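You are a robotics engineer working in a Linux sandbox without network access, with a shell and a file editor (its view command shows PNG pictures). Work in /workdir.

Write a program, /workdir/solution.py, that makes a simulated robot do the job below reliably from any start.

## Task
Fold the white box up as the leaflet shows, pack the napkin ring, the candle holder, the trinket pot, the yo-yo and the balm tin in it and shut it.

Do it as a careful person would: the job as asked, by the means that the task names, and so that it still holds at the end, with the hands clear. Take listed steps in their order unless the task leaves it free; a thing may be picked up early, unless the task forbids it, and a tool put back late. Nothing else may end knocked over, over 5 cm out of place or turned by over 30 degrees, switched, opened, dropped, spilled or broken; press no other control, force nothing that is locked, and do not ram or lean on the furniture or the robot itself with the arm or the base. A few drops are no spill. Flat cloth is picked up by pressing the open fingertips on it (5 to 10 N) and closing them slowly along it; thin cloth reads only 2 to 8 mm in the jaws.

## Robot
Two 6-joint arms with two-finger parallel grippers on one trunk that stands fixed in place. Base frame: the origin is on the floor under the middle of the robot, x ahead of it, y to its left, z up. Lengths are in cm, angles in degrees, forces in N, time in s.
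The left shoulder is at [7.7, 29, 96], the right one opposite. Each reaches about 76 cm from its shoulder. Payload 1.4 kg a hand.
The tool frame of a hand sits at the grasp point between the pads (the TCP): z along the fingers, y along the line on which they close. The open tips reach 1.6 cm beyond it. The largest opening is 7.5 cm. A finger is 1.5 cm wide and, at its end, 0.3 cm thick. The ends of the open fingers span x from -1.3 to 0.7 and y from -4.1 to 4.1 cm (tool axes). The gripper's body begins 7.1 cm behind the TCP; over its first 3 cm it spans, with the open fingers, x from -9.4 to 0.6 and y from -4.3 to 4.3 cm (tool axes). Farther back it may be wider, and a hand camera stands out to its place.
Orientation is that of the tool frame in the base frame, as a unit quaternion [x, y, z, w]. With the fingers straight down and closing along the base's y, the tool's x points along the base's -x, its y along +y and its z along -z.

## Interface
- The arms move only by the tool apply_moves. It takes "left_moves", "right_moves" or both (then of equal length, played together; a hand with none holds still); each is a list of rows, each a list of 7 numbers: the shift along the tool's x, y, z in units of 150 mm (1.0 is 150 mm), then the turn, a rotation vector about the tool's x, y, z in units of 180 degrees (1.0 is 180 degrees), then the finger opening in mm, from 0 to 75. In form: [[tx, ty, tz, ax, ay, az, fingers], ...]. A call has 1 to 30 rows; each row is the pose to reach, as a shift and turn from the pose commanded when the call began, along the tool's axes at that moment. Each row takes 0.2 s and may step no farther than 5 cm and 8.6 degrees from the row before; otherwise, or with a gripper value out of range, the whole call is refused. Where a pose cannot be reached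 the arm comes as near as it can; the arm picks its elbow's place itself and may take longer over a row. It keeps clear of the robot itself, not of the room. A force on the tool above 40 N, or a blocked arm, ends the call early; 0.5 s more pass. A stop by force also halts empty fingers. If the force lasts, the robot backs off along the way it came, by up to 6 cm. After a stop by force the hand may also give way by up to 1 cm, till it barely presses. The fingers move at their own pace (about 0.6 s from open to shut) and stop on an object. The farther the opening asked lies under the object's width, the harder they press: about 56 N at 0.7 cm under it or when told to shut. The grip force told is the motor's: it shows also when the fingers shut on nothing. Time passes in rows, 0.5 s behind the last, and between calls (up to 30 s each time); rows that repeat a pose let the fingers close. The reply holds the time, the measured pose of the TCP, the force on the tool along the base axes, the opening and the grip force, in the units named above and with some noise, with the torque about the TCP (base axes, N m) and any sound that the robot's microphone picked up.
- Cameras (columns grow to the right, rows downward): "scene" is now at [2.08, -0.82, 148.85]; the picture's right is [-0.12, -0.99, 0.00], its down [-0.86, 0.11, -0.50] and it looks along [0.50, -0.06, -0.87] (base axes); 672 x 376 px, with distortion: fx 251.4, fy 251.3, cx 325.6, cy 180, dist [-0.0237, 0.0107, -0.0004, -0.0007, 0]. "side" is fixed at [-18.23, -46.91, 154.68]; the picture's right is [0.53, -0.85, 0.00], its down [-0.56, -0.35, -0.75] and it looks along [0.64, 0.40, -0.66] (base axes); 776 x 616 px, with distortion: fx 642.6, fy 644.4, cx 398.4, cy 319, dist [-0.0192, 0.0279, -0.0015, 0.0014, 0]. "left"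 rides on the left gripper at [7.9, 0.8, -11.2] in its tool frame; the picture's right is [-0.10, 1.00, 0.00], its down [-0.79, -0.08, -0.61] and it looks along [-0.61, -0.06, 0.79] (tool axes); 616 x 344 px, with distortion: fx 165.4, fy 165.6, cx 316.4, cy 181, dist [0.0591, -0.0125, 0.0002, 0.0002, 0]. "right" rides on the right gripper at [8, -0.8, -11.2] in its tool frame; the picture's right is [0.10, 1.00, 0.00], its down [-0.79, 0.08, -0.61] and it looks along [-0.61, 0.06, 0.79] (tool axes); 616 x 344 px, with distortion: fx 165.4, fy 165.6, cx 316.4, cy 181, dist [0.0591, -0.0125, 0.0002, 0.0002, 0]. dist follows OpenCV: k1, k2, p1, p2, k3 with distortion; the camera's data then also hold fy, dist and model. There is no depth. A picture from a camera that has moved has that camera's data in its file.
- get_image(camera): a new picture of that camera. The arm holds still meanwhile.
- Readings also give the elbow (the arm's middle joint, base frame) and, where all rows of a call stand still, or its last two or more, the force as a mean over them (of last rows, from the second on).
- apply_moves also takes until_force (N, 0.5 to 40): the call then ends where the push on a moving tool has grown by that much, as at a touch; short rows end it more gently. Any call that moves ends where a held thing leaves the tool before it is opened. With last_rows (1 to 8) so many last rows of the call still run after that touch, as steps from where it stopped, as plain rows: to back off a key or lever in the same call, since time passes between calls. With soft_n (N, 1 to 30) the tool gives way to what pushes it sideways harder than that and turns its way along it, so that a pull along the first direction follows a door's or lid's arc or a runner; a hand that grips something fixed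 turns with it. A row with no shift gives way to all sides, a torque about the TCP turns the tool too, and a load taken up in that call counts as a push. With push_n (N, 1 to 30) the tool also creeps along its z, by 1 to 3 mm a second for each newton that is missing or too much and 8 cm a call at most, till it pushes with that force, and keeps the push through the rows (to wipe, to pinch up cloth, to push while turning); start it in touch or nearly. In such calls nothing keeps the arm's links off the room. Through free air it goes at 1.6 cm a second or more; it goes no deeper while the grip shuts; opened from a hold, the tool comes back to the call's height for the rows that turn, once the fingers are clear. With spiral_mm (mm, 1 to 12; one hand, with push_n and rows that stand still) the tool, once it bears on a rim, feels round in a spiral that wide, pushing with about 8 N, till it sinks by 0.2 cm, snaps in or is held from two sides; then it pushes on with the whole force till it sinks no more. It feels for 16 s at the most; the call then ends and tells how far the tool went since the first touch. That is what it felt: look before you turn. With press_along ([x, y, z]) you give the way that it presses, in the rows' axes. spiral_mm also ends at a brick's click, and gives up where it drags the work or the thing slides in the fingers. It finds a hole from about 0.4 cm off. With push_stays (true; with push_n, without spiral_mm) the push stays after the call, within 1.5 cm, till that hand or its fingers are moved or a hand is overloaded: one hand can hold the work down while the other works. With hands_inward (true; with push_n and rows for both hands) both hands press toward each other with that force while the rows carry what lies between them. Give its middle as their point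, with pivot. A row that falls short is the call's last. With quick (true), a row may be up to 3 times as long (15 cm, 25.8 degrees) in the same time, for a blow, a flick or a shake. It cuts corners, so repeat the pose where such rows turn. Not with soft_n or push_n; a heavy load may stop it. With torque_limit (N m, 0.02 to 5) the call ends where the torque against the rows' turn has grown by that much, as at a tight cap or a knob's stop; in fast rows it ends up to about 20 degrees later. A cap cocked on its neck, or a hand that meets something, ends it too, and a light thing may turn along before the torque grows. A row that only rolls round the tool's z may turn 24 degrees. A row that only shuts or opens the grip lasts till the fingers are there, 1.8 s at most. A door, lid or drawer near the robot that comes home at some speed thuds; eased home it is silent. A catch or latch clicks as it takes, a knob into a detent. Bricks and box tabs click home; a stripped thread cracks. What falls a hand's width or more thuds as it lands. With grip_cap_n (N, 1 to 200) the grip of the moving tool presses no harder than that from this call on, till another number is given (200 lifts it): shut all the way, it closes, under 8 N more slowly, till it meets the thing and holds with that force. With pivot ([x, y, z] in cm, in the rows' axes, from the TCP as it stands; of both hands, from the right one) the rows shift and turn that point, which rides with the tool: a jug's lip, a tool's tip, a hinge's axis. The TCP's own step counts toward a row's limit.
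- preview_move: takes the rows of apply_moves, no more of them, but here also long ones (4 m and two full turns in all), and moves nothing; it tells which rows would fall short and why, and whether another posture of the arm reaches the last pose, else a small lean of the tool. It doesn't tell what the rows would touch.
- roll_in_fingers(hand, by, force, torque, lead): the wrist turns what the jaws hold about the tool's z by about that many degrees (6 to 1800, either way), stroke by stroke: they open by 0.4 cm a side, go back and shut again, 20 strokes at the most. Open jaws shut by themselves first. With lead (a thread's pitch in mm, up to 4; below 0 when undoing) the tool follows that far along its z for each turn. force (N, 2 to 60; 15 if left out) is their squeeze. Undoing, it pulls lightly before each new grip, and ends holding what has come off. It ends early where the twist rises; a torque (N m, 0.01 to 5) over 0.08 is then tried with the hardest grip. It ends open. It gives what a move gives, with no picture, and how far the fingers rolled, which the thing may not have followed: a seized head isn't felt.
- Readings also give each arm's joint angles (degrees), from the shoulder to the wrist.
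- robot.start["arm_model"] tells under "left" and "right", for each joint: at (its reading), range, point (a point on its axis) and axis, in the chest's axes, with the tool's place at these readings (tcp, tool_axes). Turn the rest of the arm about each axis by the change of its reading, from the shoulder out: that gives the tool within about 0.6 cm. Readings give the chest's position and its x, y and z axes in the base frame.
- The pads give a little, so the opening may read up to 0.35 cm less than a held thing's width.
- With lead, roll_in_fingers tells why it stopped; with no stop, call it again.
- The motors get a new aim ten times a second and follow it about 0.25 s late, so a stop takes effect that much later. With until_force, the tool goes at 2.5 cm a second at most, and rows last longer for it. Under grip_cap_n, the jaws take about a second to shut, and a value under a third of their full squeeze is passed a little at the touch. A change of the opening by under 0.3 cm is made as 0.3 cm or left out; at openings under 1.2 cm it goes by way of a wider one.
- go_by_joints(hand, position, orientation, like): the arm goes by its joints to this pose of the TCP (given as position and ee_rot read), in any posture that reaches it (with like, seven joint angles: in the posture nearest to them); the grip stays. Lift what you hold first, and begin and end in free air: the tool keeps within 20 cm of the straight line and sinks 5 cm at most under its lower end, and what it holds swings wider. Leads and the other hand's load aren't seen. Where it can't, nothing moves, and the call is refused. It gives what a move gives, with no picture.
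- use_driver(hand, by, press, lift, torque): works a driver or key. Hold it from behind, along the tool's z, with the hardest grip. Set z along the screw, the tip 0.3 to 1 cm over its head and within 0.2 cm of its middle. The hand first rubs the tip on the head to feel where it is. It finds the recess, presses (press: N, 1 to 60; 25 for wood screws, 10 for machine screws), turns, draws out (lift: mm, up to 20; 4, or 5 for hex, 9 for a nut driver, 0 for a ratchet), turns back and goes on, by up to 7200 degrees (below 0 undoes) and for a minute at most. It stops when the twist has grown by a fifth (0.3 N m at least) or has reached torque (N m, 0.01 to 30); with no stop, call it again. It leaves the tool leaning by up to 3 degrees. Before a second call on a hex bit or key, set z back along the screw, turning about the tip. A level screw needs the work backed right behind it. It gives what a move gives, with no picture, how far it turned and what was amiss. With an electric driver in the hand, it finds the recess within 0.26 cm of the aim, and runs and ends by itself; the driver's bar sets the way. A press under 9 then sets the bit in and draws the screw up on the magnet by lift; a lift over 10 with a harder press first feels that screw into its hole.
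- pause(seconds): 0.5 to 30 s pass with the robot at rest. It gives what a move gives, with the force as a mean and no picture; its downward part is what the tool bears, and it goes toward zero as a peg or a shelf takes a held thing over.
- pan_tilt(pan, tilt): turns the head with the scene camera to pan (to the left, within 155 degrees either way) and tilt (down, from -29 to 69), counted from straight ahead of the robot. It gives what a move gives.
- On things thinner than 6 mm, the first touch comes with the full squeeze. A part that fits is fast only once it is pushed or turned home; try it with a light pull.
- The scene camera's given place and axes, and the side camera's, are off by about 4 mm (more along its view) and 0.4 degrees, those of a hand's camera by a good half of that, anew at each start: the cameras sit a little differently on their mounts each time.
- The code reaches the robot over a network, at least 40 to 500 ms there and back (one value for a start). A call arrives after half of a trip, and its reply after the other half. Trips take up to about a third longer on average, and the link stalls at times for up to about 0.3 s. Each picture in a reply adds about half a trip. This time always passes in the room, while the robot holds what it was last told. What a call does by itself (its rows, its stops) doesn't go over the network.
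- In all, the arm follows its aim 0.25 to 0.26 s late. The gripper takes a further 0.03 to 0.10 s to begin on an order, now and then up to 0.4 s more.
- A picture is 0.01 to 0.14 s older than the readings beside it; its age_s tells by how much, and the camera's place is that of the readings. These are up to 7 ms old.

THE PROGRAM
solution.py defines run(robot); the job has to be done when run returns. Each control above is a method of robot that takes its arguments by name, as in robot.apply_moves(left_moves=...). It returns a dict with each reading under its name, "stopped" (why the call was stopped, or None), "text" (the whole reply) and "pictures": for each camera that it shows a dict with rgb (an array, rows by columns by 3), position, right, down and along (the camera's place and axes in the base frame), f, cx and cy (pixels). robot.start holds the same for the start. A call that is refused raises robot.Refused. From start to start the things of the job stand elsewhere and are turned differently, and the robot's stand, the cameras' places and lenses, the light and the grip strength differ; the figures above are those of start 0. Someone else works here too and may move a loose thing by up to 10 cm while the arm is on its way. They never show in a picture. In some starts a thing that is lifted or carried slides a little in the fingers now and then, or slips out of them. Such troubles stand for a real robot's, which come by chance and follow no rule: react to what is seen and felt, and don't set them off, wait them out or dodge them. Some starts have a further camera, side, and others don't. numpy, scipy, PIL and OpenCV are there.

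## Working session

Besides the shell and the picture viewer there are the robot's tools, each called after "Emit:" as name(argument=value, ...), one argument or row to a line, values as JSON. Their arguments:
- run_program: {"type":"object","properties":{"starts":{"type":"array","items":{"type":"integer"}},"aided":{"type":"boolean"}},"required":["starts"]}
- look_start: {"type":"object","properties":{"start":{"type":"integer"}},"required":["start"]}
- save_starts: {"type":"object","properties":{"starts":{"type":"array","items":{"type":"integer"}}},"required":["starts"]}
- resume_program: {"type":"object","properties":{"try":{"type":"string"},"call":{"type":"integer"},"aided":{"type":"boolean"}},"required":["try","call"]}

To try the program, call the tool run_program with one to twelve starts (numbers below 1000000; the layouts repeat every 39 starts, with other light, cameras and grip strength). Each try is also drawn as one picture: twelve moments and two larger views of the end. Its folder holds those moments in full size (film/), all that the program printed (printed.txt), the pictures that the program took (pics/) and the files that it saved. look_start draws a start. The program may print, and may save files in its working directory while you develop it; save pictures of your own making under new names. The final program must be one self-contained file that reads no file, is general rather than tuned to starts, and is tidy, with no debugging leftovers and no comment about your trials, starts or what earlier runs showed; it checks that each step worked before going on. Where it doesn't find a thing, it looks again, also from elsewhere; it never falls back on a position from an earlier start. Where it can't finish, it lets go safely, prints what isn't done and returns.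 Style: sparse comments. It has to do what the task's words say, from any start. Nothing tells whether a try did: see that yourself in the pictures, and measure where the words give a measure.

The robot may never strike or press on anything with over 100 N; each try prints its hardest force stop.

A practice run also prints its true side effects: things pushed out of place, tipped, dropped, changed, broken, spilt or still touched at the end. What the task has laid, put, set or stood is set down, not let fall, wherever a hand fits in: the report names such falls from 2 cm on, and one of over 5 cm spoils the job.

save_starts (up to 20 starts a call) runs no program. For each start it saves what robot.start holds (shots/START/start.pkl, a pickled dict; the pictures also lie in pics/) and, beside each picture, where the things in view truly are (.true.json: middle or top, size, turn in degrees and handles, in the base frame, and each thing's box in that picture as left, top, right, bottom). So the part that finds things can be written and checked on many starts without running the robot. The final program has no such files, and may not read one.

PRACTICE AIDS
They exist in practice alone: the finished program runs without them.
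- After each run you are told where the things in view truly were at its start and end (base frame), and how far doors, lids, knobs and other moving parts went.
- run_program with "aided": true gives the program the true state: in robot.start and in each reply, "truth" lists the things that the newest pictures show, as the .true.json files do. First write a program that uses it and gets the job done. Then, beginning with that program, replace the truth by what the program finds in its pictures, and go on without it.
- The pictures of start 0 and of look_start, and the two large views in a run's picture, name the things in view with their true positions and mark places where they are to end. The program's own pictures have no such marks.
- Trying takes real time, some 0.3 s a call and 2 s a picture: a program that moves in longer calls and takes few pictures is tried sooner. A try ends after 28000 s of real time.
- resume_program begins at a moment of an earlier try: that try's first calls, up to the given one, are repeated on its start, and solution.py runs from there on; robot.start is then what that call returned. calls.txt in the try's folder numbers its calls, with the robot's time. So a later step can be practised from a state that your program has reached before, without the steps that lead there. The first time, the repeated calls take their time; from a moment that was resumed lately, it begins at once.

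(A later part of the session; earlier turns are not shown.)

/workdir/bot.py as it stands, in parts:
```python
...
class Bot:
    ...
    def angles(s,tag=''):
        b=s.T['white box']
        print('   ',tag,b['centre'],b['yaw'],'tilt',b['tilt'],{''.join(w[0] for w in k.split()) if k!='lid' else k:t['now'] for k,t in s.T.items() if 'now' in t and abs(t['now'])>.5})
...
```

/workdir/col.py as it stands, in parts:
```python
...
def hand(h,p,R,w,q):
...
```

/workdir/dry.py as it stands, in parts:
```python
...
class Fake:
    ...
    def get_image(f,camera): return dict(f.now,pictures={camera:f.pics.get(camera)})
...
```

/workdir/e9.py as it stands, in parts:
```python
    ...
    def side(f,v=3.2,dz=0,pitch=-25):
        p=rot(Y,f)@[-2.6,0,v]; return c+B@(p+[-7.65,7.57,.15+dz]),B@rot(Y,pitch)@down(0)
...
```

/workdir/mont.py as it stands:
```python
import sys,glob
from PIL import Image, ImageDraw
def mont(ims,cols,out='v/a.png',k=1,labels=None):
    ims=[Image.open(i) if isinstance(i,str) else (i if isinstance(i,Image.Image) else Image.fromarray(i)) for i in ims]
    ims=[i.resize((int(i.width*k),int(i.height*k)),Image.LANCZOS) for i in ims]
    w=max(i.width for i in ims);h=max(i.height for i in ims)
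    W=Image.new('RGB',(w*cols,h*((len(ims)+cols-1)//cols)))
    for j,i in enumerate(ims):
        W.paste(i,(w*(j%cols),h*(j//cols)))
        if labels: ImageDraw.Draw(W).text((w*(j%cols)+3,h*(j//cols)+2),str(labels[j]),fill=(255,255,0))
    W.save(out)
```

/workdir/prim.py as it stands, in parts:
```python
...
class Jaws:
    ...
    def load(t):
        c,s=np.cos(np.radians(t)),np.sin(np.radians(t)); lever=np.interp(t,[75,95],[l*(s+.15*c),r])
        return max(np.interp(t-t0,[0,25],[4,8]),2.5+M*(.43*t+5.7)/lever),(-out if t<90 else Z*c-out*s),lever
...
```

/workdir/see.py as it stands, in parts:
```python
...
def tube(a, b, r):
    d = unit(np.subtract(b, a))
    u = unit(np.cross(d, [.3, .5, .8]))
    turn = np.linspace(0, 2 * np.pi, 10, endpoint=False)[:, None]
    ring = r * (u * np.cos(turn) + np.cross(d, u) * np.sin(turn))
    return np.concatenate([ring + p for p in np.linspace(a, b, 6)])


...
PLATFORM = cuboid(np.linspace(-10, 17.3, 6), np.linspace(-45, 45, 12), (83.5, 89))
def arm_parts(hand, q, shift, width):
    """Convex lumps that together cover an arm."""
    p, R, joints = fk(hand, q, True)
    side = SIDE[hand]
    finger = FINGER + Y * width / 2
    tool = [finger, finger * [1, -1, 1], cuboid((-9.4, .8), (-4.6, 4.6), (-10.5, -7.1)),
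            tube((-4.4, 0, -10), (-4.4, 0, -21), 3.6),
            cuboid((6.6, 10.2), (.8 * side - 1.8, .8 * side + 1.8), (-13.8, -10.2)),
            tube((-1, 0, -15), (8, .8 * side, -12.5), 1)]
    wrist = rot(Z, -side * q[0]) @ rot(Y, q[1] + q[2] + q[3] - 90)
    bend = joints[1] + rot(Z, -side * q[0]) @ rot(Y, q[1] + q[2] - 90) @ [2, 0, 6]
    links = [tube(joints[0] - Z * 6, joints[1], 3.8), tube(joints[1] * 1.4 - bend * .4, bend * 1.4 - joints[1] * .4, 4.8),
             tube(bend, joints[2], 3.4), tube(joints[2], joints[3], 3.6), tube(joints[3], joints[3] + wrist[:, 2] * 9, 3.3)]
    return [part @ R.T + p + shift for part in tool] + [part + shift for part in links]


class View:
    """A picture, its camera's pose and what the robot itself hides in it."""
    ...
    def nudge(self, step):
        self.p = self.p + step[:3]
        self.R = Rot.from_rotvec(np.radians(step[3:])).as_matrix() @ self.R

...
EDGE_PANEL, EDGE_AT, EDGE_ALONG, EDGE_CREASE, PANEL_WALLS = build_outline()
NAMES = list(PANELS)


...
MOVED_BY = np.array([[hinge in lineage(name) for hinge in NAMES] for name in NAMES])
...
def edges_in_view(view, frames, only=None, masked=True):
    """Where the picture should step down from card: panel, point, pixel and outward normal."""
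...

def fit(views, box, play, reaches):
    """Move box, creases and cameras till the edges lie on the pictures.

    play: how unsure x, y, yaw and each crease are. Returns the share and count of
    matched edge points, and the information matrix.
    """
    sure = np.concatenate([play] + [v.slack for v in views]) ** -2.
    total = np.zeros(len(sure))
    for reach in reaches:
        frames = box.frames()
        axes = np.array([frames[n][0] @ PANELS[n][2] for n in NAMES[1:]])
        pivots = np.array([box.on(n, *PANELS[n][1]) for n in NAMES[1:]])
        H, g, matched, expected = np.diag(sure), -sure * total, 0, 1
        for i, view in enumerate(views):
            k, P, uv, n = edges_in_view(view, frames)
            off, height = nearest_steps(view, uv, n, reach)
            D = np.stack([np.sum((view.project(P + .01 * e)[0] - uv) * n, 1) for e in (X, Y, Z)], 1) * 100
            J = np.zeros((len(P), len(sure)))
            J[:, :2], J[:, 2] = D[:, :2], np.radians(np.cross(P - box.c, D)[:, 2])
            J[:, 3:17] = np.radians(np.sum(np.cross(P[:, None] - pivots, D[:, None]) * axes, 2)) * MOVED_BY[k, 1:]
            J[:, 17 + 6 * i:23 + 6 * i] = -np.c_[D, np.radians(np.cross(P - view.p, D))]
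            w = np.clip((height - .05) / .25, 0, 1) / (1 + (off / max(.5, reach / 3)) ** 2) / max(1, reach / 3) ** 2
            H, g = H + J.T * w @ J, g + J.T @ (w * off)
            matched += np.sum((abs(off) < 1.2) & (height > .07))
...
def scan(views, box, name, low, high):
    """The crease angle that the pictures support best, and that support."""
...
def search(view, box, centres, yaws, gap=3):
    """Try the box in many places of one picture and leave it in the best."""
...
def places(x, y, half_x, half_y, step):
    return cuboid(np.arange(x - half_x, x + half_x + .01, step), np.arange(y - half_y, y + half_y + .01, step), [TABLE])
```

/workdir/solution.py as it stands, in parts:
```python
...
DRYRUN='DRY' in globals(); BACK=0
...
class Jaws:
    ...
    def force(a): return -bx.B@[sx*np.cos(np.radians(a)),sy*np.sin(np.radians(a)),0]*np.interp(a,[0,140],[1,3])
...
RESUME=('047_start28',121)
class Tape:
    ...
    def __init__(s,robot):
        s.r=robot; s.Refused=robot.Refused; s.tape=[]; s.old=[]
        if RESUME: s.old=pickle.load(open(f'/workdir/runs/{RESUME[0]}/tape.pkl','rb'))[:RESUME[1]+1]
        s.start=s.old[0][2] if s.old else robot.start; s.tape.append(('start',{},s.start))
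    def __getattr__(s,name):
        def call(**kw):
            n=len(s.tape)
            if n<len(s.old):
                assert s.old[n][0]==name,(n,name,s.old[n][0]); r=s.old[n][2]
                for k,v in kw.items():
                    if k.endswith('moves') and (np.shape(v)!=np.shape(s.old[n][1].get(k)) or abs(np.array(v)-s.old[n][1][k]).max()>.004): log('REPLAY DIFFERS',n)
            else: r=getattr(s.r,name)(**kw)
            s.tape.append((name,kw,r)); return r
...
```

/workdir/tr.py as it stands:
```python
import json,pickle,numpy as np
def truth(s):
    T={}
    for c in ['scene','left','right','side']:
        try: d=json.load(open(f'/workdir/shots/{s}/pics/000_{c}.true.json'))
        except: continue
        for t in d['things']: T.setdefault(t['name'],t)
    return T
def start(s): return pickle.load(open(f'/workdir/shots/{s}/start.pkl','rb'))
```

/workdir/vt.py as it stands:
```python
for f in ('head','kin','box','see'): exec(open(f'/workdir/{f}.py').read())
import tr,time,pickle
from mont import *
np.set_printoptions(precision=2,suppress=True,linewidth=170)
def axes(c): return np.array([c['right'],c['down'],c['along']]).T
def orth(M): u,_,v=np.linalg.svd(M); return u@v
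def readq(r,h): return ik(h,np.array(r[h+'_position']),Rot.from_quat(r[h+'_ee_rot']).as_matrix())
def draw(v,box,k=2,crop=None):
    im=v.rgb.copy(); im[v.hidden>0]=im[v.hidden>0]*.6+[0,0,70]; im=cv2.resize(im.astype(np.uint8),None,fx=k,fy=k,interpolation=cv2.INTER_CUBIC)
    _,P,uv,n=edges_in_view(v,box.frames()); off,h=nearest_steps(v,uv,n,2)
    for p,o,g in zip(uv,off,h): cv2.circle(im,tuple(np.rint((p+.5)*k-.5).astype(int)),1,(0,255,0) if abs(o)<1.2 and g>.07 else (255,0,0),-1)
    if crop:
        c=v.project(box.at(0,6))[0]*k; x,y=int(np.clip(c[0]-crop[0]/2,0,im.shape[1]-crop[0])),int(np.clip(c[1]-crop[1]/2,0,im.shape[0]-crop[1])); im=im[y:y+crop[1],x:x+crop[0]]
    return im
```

```bash
cd /workdir
python3 - <<'E'
import pickle,numpy as np
T=pickle.load(open('runs/051_start28/tape.pkl','rb'))
seen={}
for n,kw,r in T:
    for t in r.get('truth',[]) or []: seen[t['name']]=t
for k in ('leaflet','yo-yo','white box','white box lid','white box inside'): print(seen.get(k))
print(seen.keys())
r=[r for n,kw,r in T if n=='get_image'][-1]; print({k:v for k,v in r.items() if k not in('pictures','truth')}); print({k:v for k,v in list(r['pictures'].values())[0].items() if k!='rgb'})
r=[r for n,kw,r in T if n=='apply_moves'][-1]; print({k:v for k,v in r.items() if k not in('pictures','truth','text')})
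import glob
st=set()
for f in glob.glob('runs/*/tape.pkl'):
    try: T=pickle.load(open(f,'rb'))
    except: continue
    for n,kw,r in T:
        if r.get('stopped'): st.add(''.join(c for c in r['stopped'] if not c.isdigit()))
        for k in r:
            if not k.startswith(('left_','right_','chest','head','time','text','truth','pictures','stop','arm_model')): st.add('KEY '+''.join(c for c in k+': '+str(r[k]) if not c.isdigit())[:200])
print(*st,sep='\n')
E
```

```text
None
{'name': 'yo-yo', 'centre': [35.3, 2.6, 75.4], 'size': [5.0, 5.0, 2.2], 'yaw': -49.0, 'tilt': 0, 'foot_top_z': [74.3, 76.5]}
{'name': 'white box', 'centre': [39.0, -2.0, 74.1], 'size': [15.3, 15.8, 0.3], 'yaw': -1.0, 'tilt': 0, 'foot_top_z': [74.0, 74.3]}
{'name': 'white box lid', 'centre': [39.0, -1.3, 78.9], 'moves': 'turns', 'axis': [1.0, -0.02, 0.0], 'pivot': [39.1, 6.1, 79.2], 'now': 94.9, 'shut_open': [90.0, 0.0]}
{'name': 'white box inside', 'top': [39.0, -1.9, 74.3], 'size': [12.6, 12.1], 'yaw': -1.0}
dict_keys(['white box', 'napkin ring', 'white box inside', 'candle holder', 'trinket pot', 'yo-yo', 'balm tin', 'white box lid flap', 'white box lid', 'white box left lid wing', 'white box right lid wing', 'white box wall top', 'white box front wall', 'white box back wall', 'white box inner wall', 'white box left back ear', 'white box right back ear', 'white box left side', 'white box right side', 'white box right front ear', 'white box left front ear'])
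{'stopped': None, 'text': 'taken', 'taken': ''}
{'position': array([ -3.14,  82.26, 135.26]), 'right': array([-0.8575, -0.5145,  0.    ]), 'down': array([-0.3167,  0.5278, -0.7881]), 'along': array([ 0.4055, -0.6758, -0.6155]), 'f': 695.0, 'cx': 398.4, 'cy': 319.0, 'fy': 697.1, 'dist': array([-0.0192,  0.0279, -0.0015,  0.0014,  0.    ]), 'model': 'radial', 'age_s': 0.051}
{'stopped': None, 'time_s': 778.6, 'left_position': [38.98, 14.14, 89.6], 'left_ee_rot': [0.033, 0.983, -0.18, 0.014], 'left_wrist_force': [1.6, 0.0, -1.7], 'left_torque': [0.02, -0.02, 0.04], 'left_width': 5.3, 'left_finger_force': 0.1, 'left_joint angles': [15.4, 25.7, 0.0, 94.4, 53.2, 70.2, 12.7], 'left_elbow': [19.01, 26.41, 119.79], 'right_position': [39.33, -17.82, 89.78], 'right_ee_rot': [-0.005, 0.957, 0.291, 0.023], 'right_wrist_force': [1.5, 0.2, -1.2], 'right_torque': [-0.06, -0.05, -0.05], 'right_width': 0.0, 'right_finger_force': 40.0, 'right_joint angles': [4.5, 24.1, 0.0, 100.4, 49.7, 56.5, 5.6], 'right_elbow': [18.8, -28.99, 120.09], "right joints allow a turn about the tool's z of": [110.0, -130.0], 'chest position': [0.01, -0.0, 96.0], 'chest axes': [[1.0, 0.0, 0.0], [0.0, 1.0, 0.0], [0.0, 0.0, 1.0]], 'head pan, tilt': [-8.4, 61.4], 'stops so far': '2, the hardest at 58 N'}
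KEY left joints allow a turn about the tool's z of: [., -.]
KEY left joints allow a turn about the tool's z of: [., .]
stopped in row  (left hand): the force on the tool passed its limit at  N (the readings are from after the stop); the commanded pose is now the measured one
KEY right hand out of reach, approached as far as the arm can: row  (row : the arm would meet the other arm; short by . cm and . degrees)
KEY heard: click, click
KEY right joints allow a turn about the tool's z of: [., -.]
KEY taken: 
stopped in row  (right hand): the force on the tool passed its limit at  N (the readings are from after the stop); the commanded pose is now the measured one
stopped in row  (right hand): the force on the tool passed its limit at  N (the readings are from after the stop) (hand on the other arm); the commanded pose is now the measured one
stopped in row  (left hand): the held thing left the tool; the commanded pose is now the measured one
stopped in row  (right hand): the held thing left the tool; the commanded pose is now the measured one
```

```bash
mkdir -p /workdir/src && cd /workdir/src && cat > 00_head.py <<'E'
"""Fold the white mailer box, pack five round things in it and shut it.

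Lengths are in cm, angles in degrees, forces in N. The box's own frame has y from
the front wall to the lid; L and R in a panel's name mean its -x and +x side.
"""
import copy
import math

import cv2
import numpy as np
from scipy.ndimage import distance_transform_edt, map_coordinates
from scipy.optimize import least_squares
from scipy.spatial import ConvexHull
from scipy.spatial.transform import Rotation as Rot

X, Y, Z = np.eye(3)
TABLE = 74.


class Failed(Exception):
    """A step did not work."""


class Blocked(Failed):
    """An arm was stopped or could not get there."""


E
cat > 10_kin.py <<'E'
# ---------------------------------------------------------------- kinematics

SIDE = {'left': 1, 'right': -1}
LIMITS = np.array([[-148, 173], [-88, 118], [2, 175], [-88, 88], [2, 178], [-118, 118.]])
FLANGE = np.array([[0, 0, 1.], [0, 1, 0], [-1, 0, 0]])
TIP = Z * 1.6


def unit(v):
    return np.asarray(v, float) / np.linalg.norm(v)


def cos_sin(degrees):
    return math.cos(math.radians(degrees)), math.sin(math.radians(degrees))


def rot(axis, degrees):
    x, y, z = axis
    c, s = cos_sin(degrees)
    K = np.array([[0, -z, y], [z, 0, -x], [-y, x, 0]])
    return np.eye(3) + s * K + (1 - c) * K @ K


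def turned(vector):
    return Rot.from_rotvec(np.radians(vector)).as_matrix()


def turn_of(R):
    return np.degrees(Rot.from_matrix(R).as_rotvec())


def lean(azimuth, tilt=0.):
    """Fingers down, tipped toward azimuth with the camera on the low side; they close across it."""
    return rot(Z, azimuth) @ rot(Y, -tilt) @ np.diag([-1., 1, -1])


def roll(degrees, tilt=0.):
    """Fingers closing along y, their tips swung toward +y."""
    return rot(X, degrees) @ lean(0, tilt)


def chain(hand, q):
    """The TCP's pose, and each joint's place and axis."""
    s = SIDE[hand]
    A = rot(Z, -s * q[0])
    B, C, D = (A @ rot(Y, a) for a in (q[1], q[1] + q[2] - 90, q[1] + q[2] + q[3] - 90))
    E = D @ rot(Z, s * (q[4] - 90)) @ rot(X, -s * q[5])
    base = np.array([6, 30. * s, 96])
    joints = np.cumsum([base, A[:, 0] * 2, B[:, 2] * 26.4, C @ [24.5, 0, 6], D[:, 0] * 7.4, np.zeros(3)], 0)
    axes = np.array([-s * Z, A[:, 1], A[:, 1], A[:, 1], s * D[:, 2], -s * E[:, 0]])
    return joints[5] + E @ [16.63, 0, -4.4], E @ FLANGE, joints, axes


def fk(hand, q):
    return chain(hand, q)[:2]


def ik(hand, p, R):
    s = SIDE[hand]
    w = p - R @ [4.4, 0, 16.63] - [6, 30 * s, 96]
    swing = math.atan2(w[1], w[0])
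    M = rot(Z, -math.degrees(swing)) @ R @ FLANGE.T
    pitch = math.atan2(-M[2, 0], M[0, 0])
    r, z = math.hypot(w[0], w[1]) - 2 - 7.4 * math.cos(pitch), w[2] + 7.4 * math.sin(pitch)
    span = math.hypot(r, z)
    c = (26.4 ** 2 + span ** 2 - 24.5 ** 2 - 6 ** 2) / (2 * 26.4 * span)
    if abs(c) > 1:
        return None
    upper = math.atan2(r, z) - math.acos(c)
    fore = math.atan2(26.4 * math.cos(upper) - z, r - 26.4 * math.sin(upper)) + math.atan2(6, 24.5)
    yaw, spin = math.asin(np.clip(M[1, 0], -1, 1)), math.atan2(-M[1, 2], M[1, 1])
    return np.degrees([-s * swing, upper, fore - upper, pitch - fore, s * yaw, -s * spin]) + [0, 0, 90, 0, 90, 0]


def slack_in_joints(q):
    return -np.inf if q is None else min((q - LIMITS[:, 0]).min(), (LIMITS[:, 1] - q).min())


E
cat > 20_box.py <<'E'
# ---------------------------------------------------------------- the box

CARD = .3


def build_panels():
    """name: parent, a point on the crease, the crease's axis, outline in the flat blank."""
    def both(half):
        return half + [(-x, y) for x, y in half[::-1]]

    panels = {
        'floor': (None, (0, 0), X, both([(7.65, -7.9), (7.65, 7.9)])),
        'front': ('floor', (0, -7.9), -X, both([(7.75, -13.02), (7.75, -7.9)])),
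        'rim': ('front', (0, -13.02), -X, both([(7.4, -13.69), (7.4, -13.02)])),
        'inner': ('rim', (0, -13.69), -X, both([(2.4, -18.75), (2.6, -19.03), (5.75, -19.03), (5.95, -18.75),
                                                (7.15, -18.75), (7.4, -13.69)])),
        'back': ('floor', (0, 7.9), X, both([(7.65, 7.9), (7.65, 13.02)])),
        'lid': ('back', (0, 13.02), X, both([(7.2, 13.02), (7.2, 27.8)])),
        'flap': ('lid', (0, 27.8), X, both([(6.85, 27.8), (5.6, 32.05)]))}
    for s, n in ((-1, 'L'), (1, 'R')):
        for name, parent, at, axis, outline in (
                ('side', 'floor', (s * 7.65, 0), -s * Y, [(7.65, -7.57), (12.77, -7.57), (12.77, 7.57), (7.65, 7.57)]),
                ('front ear', 'side ' + n, (0, -7.57), -X,
                 [(7.95, -13.65), (11.6, -13.65), (12.6, -11.7), (12.6, -7.57), (7.95, -7.57)]),
                ('back ear', 'side ' + n, (0, 7.57), X, [(7.95, 7.57), (12.6, 7.57), (12.6, 11.5), (11.6, 13.45), (7.95, 13.45)]),
                ('wing', 'lid', (s * 7.2, 0), -s * Y,
                 [(7.2, 13.7), (8.3, 14.1), (9.6, 15.1), (10.7, 16.6), (11.5, 18.2), (11.5, 25.5), (7.2, 27.2)])):
            panels[f'{name} {n}'] = parent, at, axis, [(s * x, y) for x, y in outline][::s]
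    return panels


PANELS = build_panels()
NAMES = list(PANELS)


class Box:
    def __init__(self):
        self.c, self.yaw, self.a = np.array([0, 0, TABLE]), 0., dict.fromkeys(PANELS, 0.)

    @property
    def B(self):
        return rot(Z, self.yaw)

    def at(self, x, y, z=0.):
        return self.c + self.B @ [x, y, z]

    def pose(self, x, y, z, R):
        return self.at(x, y, z), self.B @ R

    def local(self, p):
        return (p - self.c) @ self.B

    def frames(self, **angles):
        frames = {None: (self.B, self.c + Z * CARD / 2)}
        for name, (parent, at, axis, _) in PANELS.items():
            R, t = frames[parent]
            A, p = rot(axis, angles.get(name, self.a[name])), np.array([*at, 0.])
            frames[name] = R @ A, t + R @ (p - A @ p)
        return frames

    def on(self, name, x, y, z=0., **angles):
        """Where a point of the flat blank is once the creases are at these angles."""
        R, t = self.frames(**angles)[name]
        return t + R @ [x, y, z]


E
python3 - <<'E'
s=open('../see.py').read()
s=s.replace("NAMES = list(PANELS)\n","")
s=s.replace("p, R, joints = fk(hand, q, True)\n    side = SIDE[hand]","p, R, joints, axes = chain(hand, q)\n    side = SIDE[hand]")
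a=s.index("    wrist = rot(Z"); b=s.index("    return [part @ R.T")
s=s[:a]+"""    elbow = joints[2]
    bend = elbow + rot(Z, -side * q[0]) @ rot(Y, q[1] + q[2] - 90) @ [2, 0, 6]
    links = [tube(joints[1] - Z * 6, elbow, 3.8), tube(elbow * 1.4 - bend * .4, bend * 1.4 - elbow * .4, 4.8),
             tube(bend, joints[3], 3.6), tube(joints[3], joints[4], 3.6), tube(joints[4], joints[4] + side * axes[4] * 9, 3.3)]
"""+s[b:]
s=s.replace("Rot.from_rotvec(np.radians(step[3:])).as_matrix()","turned(step[3:])")
s=s.replace("def fit(views, box, play, reaches):","def fit(views, box, play, reaches, only=None):").replace("k, P, uv, n = edges_in_view(view, frames)\n","k, P, uv, n = edges_in_view(view, frames, only)\n")
open('30_see.py','w').write(s+"\n\n")
E
cat > 40_arm.py <<'E'
# ---------------------------------------------------------------- the arms

LAG = np.array([.05, .22, .22, .5, .4, .4])         # degrees that friction holds a joint back
STIFFNESS = np.array([350, 350, 350, 35, 20, 20.])  # N m per radian


class Arm:
    """Poses are those of the point midway between the fingertips, with the arm's errors taken out."""

    def __init__(self, rig, hand):
        self.rig, self.hand = rig, hand
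        self.error = np.zeros(15)  # joint offsets, base shift, camera mount
        self.grip = min(75., 10 * self.width)
        self.contact = TIP
        self.restart()
        self.adrift = False

    def restart(self):
        self.q = self.sent = self.read()
        self.aim, self.row = self.pose(), np.r_[self.q, self.grip]
        self.lead, self.trim, self.force = np.zeros(6), np.zeros(6), np.zeros(3)

    @property
    def width(self):
        return self.rig.last[self.hand + '_width']

    def read(self):
        last = self.rig.last
        return ik(self.hand, np.array(last[self.hand + '_position']), Rot.from_quat(last[self.hand + '_ee_rot']).as_matrix())

    def pose(self, q=None):
        p, R = fk(self.hand, (self.read() if q is None else q) + self.error[:6])
        return p + R @ TIP + self.error[6:9], R

    def joints(self, p, R):
        q = ik(self.hand, p - R @ TIP - self.error[6:9], R)
        return None if q is None else q - self.error[:6]

    def parts(self, q=None, width=None):
        q = self.read() if q is None else q
        return arm_parts(self.hand, q + self.error[:6], self.error[6:9], self.width if width is None else width)

    def wind_up(self, q, force):
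        """How far the soft joints must be sent past q for the contact point to push with force."""
        p, R, joints, axes = chain(self.hand, q)
        return np.degrees(np.sum(axes * np.cross(p + R @ self.contact - joints, force), 1) / 100 / STIFFNESS)

    def plan(self, *way, step=3., turn=7., hold=0, force=None, grip=None):
        """Rows through the poses (place, axes and perhaps a grip), ending with force and hold rows at rest."""
        stops, (p, R), grip = [], self.aim, self.grip if grip is None else grip
        for goal, axes, *new_grip in way:
            grip, swing = new_grip[0] if new_grip else grip, turn_of(R.T @ axes)
            n = math.ceil(max(1, np.linalg.norm(goal - p) / step, np.linalg.norm(swing) / turn))
            stops += [(self.joints(p + (goal - p) * t, R @ turned(swing * t)), grip) for t in np.arange(1, n + 1) / n]
            p, R = goal, axes
        if min((slack_in_joints(q) for q, _ in stops), default=0) < 0:
            raise Blocked(f'the {self.hand} arm cannot reach {np.round(p)}')
        stops += [(stops[-1][0] if stops else self.q, grip)] * hold
        old, new, rows = self.force, self.force if force is None else np.array(force, float), []
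        for k, (q, g) in enumerate(stops):
            self.lead, self.q = np.clip(self.lead + (q - self.q) * 3, -LAG, LAG), q
            push = old + (new - old) * min(1, (k + 1) / max(1, len(stops) - hold / 2))
            rows.append(np.r_[q + self.lead + self.trim + self.wind_up(q, push), g, q])
        self.aim, self.force, self.grip = (p, R), new, grip
        return rows

    def move(self, *way, cap=None, **how):
        self.rig.play({self: self.plan(*way, **how)}, cap)

    def to(self, p, **how):
        self.move((p, self.aim[1]), **how)

    def true_up(self, share=.6):
        """Make up for what the arm trails its aim by in free air."""
        self.trim = self.trim + share * np.clip(self.q - self.read(), -3, 3)

    def swing(self, p, R, **how):
        """Through free air, by the joints where the straight way is out of their range."""
        self.trim, self.contact = np.zeros(6), TIP
        self.recover()
        try:
            self.move((p, R), **how)
        except Blocked:
            goal = self.joints(p, R)
            if self.adrift or slack_in_joints(goal) < 0:
                raise
            self.move(*(self.pose(q) for q in np.linspace(self.q, goal, 13)[1:]), **how)

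    def recover(self):
        """After a stop the robot's own idea of the commanded pose is only roughly known: set it anew."""
        if self.adrift:
            p, R = fk(self.hand, self.sent)
            try:
                self.rig.call('go_by_joints', hand=self.hand, position=p.tolist(), orientation=Rot.from_matrix(R).as_quat().tolist(),
                              like=self.rig.last[self.hand + '_joint angles'])
            except self.rig.robot.Refused as why:
                log('refused', why)  #D
                return
            self.adrift = False


def row_between(hand, q0, q1):
    (p0, R0), (p1, R1) = fk(hand, q0), fk(hand, q1)
    return np.r_[(p1 - p0) @ R0 / 15, turn_of(R0.T @ R1) / 180]


E
cat > 50_rig.py <<'E'
class Rig:
    """The robot with both arms and its cameras, and what it knows of the box."""

    def __init__(self, robot):
        self.robot, self.last, self.heard = robot, robot.start, ''
        self.left, self.right = self.arms = Arm(self, 'left'), Arm(self, 'right')
        self.box = Box()
        self.head_error, self.sightings, self.box_places = np.zeros(6), [], []

    def call(self, name, **arguments):
        self.last = getattr(self.robot, name)(**arguments)
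        self.heard += str(self.last.get('heard') or '')

    def play(self, plans, cap=None):
        """Run both arms' rows together, in calls and steps that the robot accepts."""
        while any(plans.values()):
            count = max(map(len, plans.values()))
            plans = {arm: rows + (rows or [arm.row])[-1:] * (count - len(rows)) for arm, rows in plans.items()}
            chunk, done = {arm: [] for arm in plans}, []
            while len(done) < 30 and (not done or done[-1] < count):
                k = done[-1] if done else 0
                ends = {arm: (chunk[arm][-1][:6] if done else arm.sent, rows[k]) for arm, rows in plans.items()}
                strides = [abs(row_between(arm.hand, q, row[:6])) for arm, (q, row) in ends.items()]
                n = math.ceil(max(1, *(max(np.linalg.norm(s[:3]) * 15 / 4.6, np.linalg.norm(s[3:]) * 180 / 8.1) for s in strides)))
                for arm, (q, row) in ends.items():
                    chunk[arm].append(np.r_[q + (row[:6] - q) / n, row[6:]])
                done.append(k + (n == 1))
            moves = {arm.hand + '_moves': [[*row_between(arm.hand, arm.sent, row[:6]).tolist(), float(row[6])] for row in rows]
                     for arm, rows in chunk.items()}
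            DEV.chunk = {arm.hand: rows for arm, rows in chunk.items()}  #D
            self.call('apply_moves', **moves, **({} if cap is None else {'grip_cap_n': cap}))
            for arm, rows in chunk.items():
                arm.sent, arm.row = rows[-1][:6], rows[-1]
            why, cap = self.last['stopped'] or next((key for key in self.last if 'out of reach' in key), ''), None
            if why:
                log('  !!', why, *[v for k, v in self.last.items() if 'out of reach' in k])  #D
                for arm in self.arms:
                    arm.sent, arm.adrift = arm.read(), True
                if 'left the tool' not in why:
                    for arm in self.arms:
                        arm.restart()
                    raise Blocked(why)
                # card that springs out of the jaws ends a call as well; go on from that row
                k = done[min(len(done), max(2, int(why.split('row ')[1].split()[0]))) - 2]
                plans = {arm: plans.get(arm, [])[k:] or [arm.row] for arm in self.arms}
            else:
                plans = {arm: rows[done[-1]:] for arm, rows in plans.items()}

    def camera_pose(self, camera, q, p, R, error):
        """Where a camera truly is that the robot believes to be at p, R."""
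        if camera == 'scene':
            return p + error[:3], turned(error[3:]) @ R
        (p0, R0), (p1, R1) = fk(camera, q), fk(camera, q + error[:6])
        return p1 + error[6:9] + R1 @ ((p - p0) @ R0 + error[9:12]), R1 @ turned(error[12:]) @ R0.T @ R

    def view(self, camera):
        picture = self.robot.get_image(camera=camera)['pictures'][camera]
        arm = getattr(self, camera, None)
        u, _, v = np.linalg.svd(np.array([picture[k] for k in ('right', 'down', 'along')]).T)
        told = camera, arm and arm.read(), np.array(picture['position']), u @ v
        p, R = self.camera_pose(*told, arm.error if arm else self.head_error)
        parts = [PLATFORM] + [part for a in self.arms for k, part in enumerate(a.parts()) if a is not arm or k < 4]
        view = View(picture, p, R, (.07, .12) if arm else (.03, .02), parts)
        view.told = told
        DEV.keep(picture, view, parts)  #D
        return view

    def sight(self, view):
        """Note where this camera is as seen from the flat blank."""
        box = copy.deepcopy(self.box)
        search(view, box, places(*box.c[:2], 5, 5, .5), box.yaw + np.arange(-8, 9, 4), gap=4)
        view.slack = np.repeat([2., 5.], 3)
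        share, count, H = fit([view], box, np.r_[.01, .01, .01, np.full(14, .2)], [9, 6, 4, 3, 2, 2])
        log('  sight', view.told[0], round(share, 2), count, np.sqrt(np.diag(np.linalg.inv(H))[17:]))  #D
        if share > .7 and count > 50:
            spread = np.linalg.inv(H)[17:, 17:] + np.diag(np.repeat([.06, .12] if view.told[0] != 'scene' else [.01, .01], 3) ** 2)
            self.sightings.append((view.told, box.local(view.p), box.B.T @ view.R,
                                   np.linalg.cholesky(np.linalg.inv(spread)).T, len(self.box_places) - 1))
            self.calibrate()

    def calibrate(self):
        """Find the errors of arms and cameras that explain all sightings of the blank."""
        def misfit(x):
            errors, rows = {'left': x[:15], 'right': x[15:30], 'scene': x[30:36]}, [x[:36] / usual]
            for told, p, R, weight, k in self.sightings:
                *centre, yaw = x[36 + 3 * k:39 + 3 * k]
                B, (p1, R1) = rot(Z, yaw), self.camera_pose(*told, errors[told[0]])
                rows.append(weight @ np.r_[B @ p + [*centre, TABLE] - p1, turn_of(B @ R @ R1.T)])
            return np.concatenate(rows + [(x[36:] - start[36:]) / 20])

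        usual = np.r_[np.tile(np.repeat([1.5, 3, .25, .2, .25], 3), 2), np.repeat([.5, .4], 3)]
        start = np.concatenate([self.left.error, self.right.error, self.head_error, *self.box_places])
        x = least_squares(misfit, start, loss='soft_l1', f_scale=2, max_nfev=6).x
        log('     misfit before', misfit(start)[36:][6 * len(self.sightings) - 6:][:6], 'rms', np.sqrt(np.mean(misfit(x)[36:] ** 2)).round(2))  #D
        self.left.error, self.right.error, self.head_error = x[:15], x[15:30], x[30:36]
        self.box_places = list(x[36:].reshape(-1, 3))
        self.box.c[:2], self.box.yaw = x[-3:-1], x[-1]
        for arm in self.arms:
            arm.aim = arm.pose(arm.q)

    def find_box(self, view, area, yaws):
        """Look for the box all over an area; true if one of the best places fits."""
        tries = []
        for yaw in yaws:
            box = copy.deepcopy(self.box)
            tries.append((search(view, box, area, [yaw]), box))
        fits = []
        for _, box in sorted(tries, key=lambda t: -t[0])[:6]:
            share, count, _ = fit([copy.copy(view)], box, np.r_[2, 2, 5, self.crease_play()], [6, 5, 3, 2, 2])
            fits.append((share * min(1, count / 60), box))
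        share, box = max(fits, key=lambda t: t[0])
        log('  find', round(share, 2), box.c, round(box.yaw, 1))  #D
        if share > .65:
            self.box.c, self.box.yaw = box.c, (box.yaw + 180) % 360 - 180
        return share > .65

    def crease_play(self):
        return [2. if abs(self.box.a[name]) > 3 else .2 for name in NAMES[1:]]

    def look(self, *cameras, loose=None):
        """Bring the box's place up to date, and measure the loose creases, each within its range."""
        loose = loose or {}
        firm = ~MOVED_BY[:, [NAMES.index(name) for name in loose]].any(1)
        views = [self.view(camera) for camera in cameras]
        for attempt in range(3):
            box, seen = copy.deepcopy(self.box), [copy.copy(view) for view in views]
            share, count, H = fit(seen, box, np.r_[1, 1, 2, self.crease_play()], [8, 5, 3, 2], firm)
            if share > .6 and count > 30 and (np.diag(np.linalg.inv(H))[:3] < [.02, .02, .3]).all():
                break
            log('  poor look', cameras, round(share, 2), count, np.diag(np.linalg.inv(H))[:3])  #D
            if 'scene' not in cameras:
                cameras, views = ('scene', *cameras), [self.view('scene')] + views
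            elif not self.find_box(views[cameras.index('scene')], places(*self.box.c[:2], 13, 13, 1), self.box.yaw + np.arange(-42, 43, 6)):
                raise Failed('I cannot see the box')
        else:
            raise Failed('I cannot see the box')
        for name, (low, high) in loose.items():
            box.a[name], support = scan(seen, box, name, low, high)
            log(f'     scan {name} {box.a[name]:.0f} support {support:.0f}')  #D
        if loose:
            fit(seen, box, np.r_[.2, .2, .5, [2. if abs(box.a[name]) > 3 or name in loose else .2 for name in NAMES[1:]]], [2, 2])
        moved = np.linalg.norm(box.c - self.box.c) + abs(box.yaw - self.box.yaw) / 4
        self.box.c, self.box.yaw = box.c, box.yaw
        self.box.a.update({name: box.a[name] for name in loose})
        DEV.compare(f'look {cameras} {share:.2f} {count} moved {moved:.2f}', loose, [v.p - w.p for v, w in zip(seen, views)])  #D
        return moved


E
cat > 99_dev.py <<'E'
import pickle, builtins, time, traceback
np.set_printoptions(precision=2,suppress=True,linewidth=200)
LOG=open('log.txt','w'); DRYRUN='DRY' in globals()
def log(*a): builtins.print(*a,file=LOG,flush=True)
TRUE={'front':'front wall','rim':'wall top','inner':'inner wall','back':'back wall','lid':'lid','flap':'lid flap','side L':'left side','side R':'right side','front ear L':'left front ear','front ear R':'right front ear','back ear L':'left back ear','back ear R':'right back ear','wing L':'left lid wing','wing R':'right lid wing'}
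class Dev:
    def __init__(s): s.T={}; s.shots=[]; s.tag=''; s.touch=(); s.n=0; s.rig=None; s.fresh=set()
    def note(s,r):
        for t in r.get('truth') or []: s.T[t['name'].replace('white box ','')]=t; s.fresh.add(t['name'].replace('white box ',''))
    def keep(s,pic,view,parts): s.shots.append(dict(n=s.n,tag=s.tag,p=view.p,R=view.R,slack=view.slack,told=view.told,box=(s.rig.box.c.copy(),s.rig.box.yaw,dict(s.rig.box.a)),arms=[(a.hand,a.read(),a.error.copy(),a.width) for a in s.rig.arms],T=dict(s.T)))
    def step(s,tag,*touch): s.tag=tag; s.touch=touch; log('==',tag,f"#{s.n} t={s.rig.last['time_s']:.0f} real={time.time()-s.t0:.0f}")
    def now(s,n): return s.T.get(TRUE[n],{}).get('now',float('nan'))
    def compare(s,tag,names=(),more=''):
        b=s.rig.box; t=s.T.get('white box')
        log('  ',f'#{s.n}',tag,b.c[:2],f'{b.yaw:.1f}',*(['err',b.c[:2]-t['centre'][:2],f"{b.yaw-t['yaw']:.1f}"] if t else []),*[f'| {n} {b.a[n]:.0f} ({s.now(n)})' for n in names],*more)
    def say(s,tag,*names,arms=None):
        r=s.rig; log('    ',tag,*[f'{n} {s.now(n)}' for n in names],*[f"| {a.hand[0]} {r.box.local(a.pose()[0])} e{(a.pose()[0]-a.aim[0])@r.box.B} F{r.last[a.hand+'_wrist_force']} w{a.width} {r.last[a.hand+'_finger_force']}" for a in (arms or r.arms)],r.last.get('heard') or '')
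DEV=Dev(); DEV.t0=time.time()
_init=Rig.__init__
def _init2(s,robot): DEV.rig=s; _init(s,robot)
Rig.__init__=_init2
class Tape:
    def __init__(s,robot):
        s.r=robot; s.Refused=robot.Refused; s.tape=[]; s.old=[]
        if RESUME: s.old=pickle.load(open(f'/workdir/runs/{RESUME[0]}/tape.pkl','rb'))[:RESUME[1]+1]
        s.start=s.old[0][2] if s.old else robot.start; s.tape.append(('start',{},s.start)); DEV.note(s.start)
    def __getattr__(s,name):
        def call(**kw):
            n=len(s.tape)
            if n<len(s.old):
                assert s.old[n][0]==name,(n,name,s.old[n][0]); r=s.old[n][2]
                for k,v in kw.items():
                    if k.endswith('moves') and (np.shape(v)!=np.shape(s.old[n][1].get(k)) or abs(np.array(v)-s.old[n][1][k]).max()>.004): log('REPLAY DIFFERS',n)
            else: r=getattr(s.r,name)(**kw)
            s.tape.append((name,kw,r)); DEV.n=n; DEV.note(r); return r
        return call
_run=run
def run(robot):
    t=Tape(robot)
    try: _run(t)
    except Exception: log(traceback.format_exc()); print('CRASH')
    log('END real',round(time.time()-DEV.t0),'cpu',round(time.process_time()))
    if not DRYRUN: pickle.dump(t.tape,open('tape.pkl','wb')); pickle.dump(DEV.shots,open('shots.pkl','wb'))
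E
cat > ../x1.py <<'E'
def park(arm):
    arm.swing(np.array([25, 46 * SIDE[arm.hand], 98.]), lean(20 * SIDE[arm.hand], 10))
def run(robot):
    rig=Rig(robot); L,R=rig.arms; box=rig.box
    rig.call('pan_tilt',pan=10,tilt=60)
    park(L); park(R); DEV.step('survey')
    view=rig.view('scene'); assert rig.find_box(view,places(42,15,21,33,1.5),np.arange(-180,180,6))
    rig.box_places.append(np.r_[box.c[:2],box.yaw]); rig.sight(view); y=box.c[1]
    at=lambda x,y,z:np.array([x,y,TABLE+z])
    for p,G in ((at(40,y+6,16),lean(0)),(at(42,y+14,10),lean(0,25)),(at(38,min(y+14,36),12),roll(-45)),(at(36,min(y+16,34),14),lean(-85,30)),(at(40,min(y+12,34),9),lean(-70,44)),(at(34,min(y+6,30),9),lean(-90))):
        L.swing(p,G,hold=2); DEV.say('at',arms=[L]); rig.sight(rig.view('left'))
    L.to(L.aim[0]+Z*10); park(L); y=min(y-16,6)
    for p,G in ((at(36,y-6,16),lean(60,10)),(at(37,y,10),lean(88,40)),(at(36,y+4,12),lean(20,40)),(at(40,y-4,12),roll(45))):
        R.swing(p,G,hold=2); DEV.say('at',arms=[R]); rig.sight(rig.view('right'))
    log(L.error,R.error,rig.head_error,sep='\n') if 0 else [log(e) for e in (L.error,R.error,rig.head_error)]
    rig.look('scene'); rig.look('right'); R.adrift=True; R.recover(); DEV.say('recovered',arms=[R]); R.to(R.aim[0]+Z*5,hold=2); DEV.say('up',arms=[R])
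    R.swing(at(38,-8,12),lean(35,22),hold=2); rig.view('right'); park(R)
    L.swing(*box.pose(0,0,8,lean(0)),grip=0,hold=2); rig.look('left'); L.to(box.at(0,0,1.2),step=1.5,hold=1); L.to(box.at(0,0,.3),step=.4)
    for f in (4,8,16): L.move(force=[0,0,-f],hold=3); DEV.say(f,arms=[L])
    L.move(force=[0,0,0],hold=1); L.to(box.at(0,0,10)); DEV.step('end')
E
cat > ../build.sh <<'E'
#!/bin/bash
# build.sh [extra.py|-] [try tapeidx]   dev build;  build.sh final
cd /workdir
if [ "$1" = final ]; then cat src/[0-8]*.py | grep -v '#D$' > solution.py; exit; fi
cat src/[0-8]*.py > solution.py
if [ -n "$1" ] && [ "$1" != - ]; then cat $1 >> solution.py; fi
if [ -n "$2" ]; then echo "RESUME=('$2',$3)" >> solution.py; else echo "RESUME=None" >> solution.py; fi
cat src/99_dev.py >> solution.py
E
chmod +x ../build.sh; cd ..; ./build.sh x1.py; cat > /tmp/k.py <<'E'
import numpy as np
old={}; exec(open('/workdir/kin.py').read(),old); new={}; exec(open('/workdir/src/00_head.py').read()+open('/workdir/src/10_kin.py').read(),new)
rng=np.random.default_rng(0)
for h in('left','right'):
    q=np.array([20,30,80,50,70,20.])+rng.normal(0,10,6); p,R=old['fk'](h,q); p2,R2,J,A=new['chain'](h,q); print(abs(p-p2).max(),abs(R-R2).max(),abs(new['ik'](h,p,R)-q).max())
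    F=np.array([1,2,3.]); print(old['jacobian'](h,q).T@np.r_[F,0,0,0],np.sum(A*np.cross(p-J,F),1)/100)
E
python3 /tmp/k.py
```

```text
2.842170943040401e-14 4.371503159461554e-16 2.842170943040401e-14
[-0.92381839 -1.16834794 -0.83611197 -0.08388431  0.06833881 -0.01546519] [-0.92382798 -1.16835091 -0.83617786 -0.08394169  0.06828621 -0.01546963]
1.4210854715202004e-14 2.7755575615628914e-16 2.1316282072803006e-14
[ 0.40908872 -1.552412   -1.44193409 -0.62047482 -0.30259323  0.12016357] [ 0.40918325 -1.55234045 -1.44194414 -0.62051687 -0.30260476  0.12015446]
```

```bash
cd /workdir && cat > dry2.py <<'E'
import sys,pickle,os,copy,numpy as np
from scipy.spatial.transform import Rotation as Rot
import tr
src=open('/workdir/solution.py').read()
class Fake:
    class Refused(Exception): pass
    def __init__(f,s):
        f.start=tr.start(s); f.start['truth']=list(tr.truth(s).values()); f.now=dict(f.start); f.now.pop('truth',0); f.pics=f.start['pictures']; f.hook=None
    def apply_moves(f,**kw):
        r=dict(f.now); r['stopped']=None
        for h in('left','right'):
            rows=kw.get(h+'_moves'); R=Rot.from_quat(r[h+'_ee_rot']); p=np.array(r[h+'_position'])
            if not rows: continue
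            assert len(rows)<=30
            A=np.array([[0]*7]+rows); assert np.linalg.norm(np.diff(A[:,:3],axis=0),axis=1).max()*15<=5,'step'
            Q=Rot.from_rotvec(A[:,3:6]*np.pi); assert np.degrees((Q[:-1].inv()*Q[1:]).magnitude()).max()<=8.6,'turn'
            r[h+'_position']=list(p+R.apply(A[-1,:3]*15)); r[h+'_ee_rot']=list((R*Q[-1]).as_quat()); r[h+'_width']=A[-1,6]/10; n=len(rows)
        r['time_s']+=n*.2+.8; f.now=r
        if f.hook: f.hook(r,kw)
        return r
    def get_image(f,camera): return dict(pictures={camera:f.pics.get(camera)})
    def pause(f,seconds): return f.now
    def pan_tilt(f,**k): return f.now
    def go_by_joints(f,**k): return f.now
def load():
    os.makedirs('/tmp/dry',exist_ok=True); os.chdir('/tmp/dry'); G={'DRY':1}; exec(compile(src,'/workdir/solution.py','exec'),G); G['RESUME']=None; return G
if __name__=='__main__':
    for s in map(int,sys.argv[1:]):
        G=load(); f=Fake(s); T=tr.truth(s)['white box']
        def find(self,*a): self.box.c[:2]=T['centre'][:2]; self.box.yaw=T['yaw']; return True
        G['Rig'].find_box=find; G['Rig'].sight=lambda *a:0; G['Rig'].look=lambda *a:0; G['Rig'].view=lambda *a:0
        G['run'](f); t=open('log.txt').read()
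        print(s,'dry ok, t=',round(f.now['time_s'])) if 'Traceback' not in t else print(s,t[-300:])
E
python3 dry2.py $(seq 0 38) 2>&1 | grep -v "dry ok" | head -40; python3 dry2.py 0
```

```text
CRASH
20 79, in move
    self.rig.play({self: self.plan(*way, **how)}, cap)
                         ~~~~~~~~~^^^^^^^^^^^^^
  File "/workdir/solution.py", line 468, in plan
    raise Blocked(f'the {self.hand} arm cannot reach {np.round(p)}')
Blocked: the left arm cannot reach [52.  9. 82.]

END real 0 cpu 4

0 dry ok, t= 61
```

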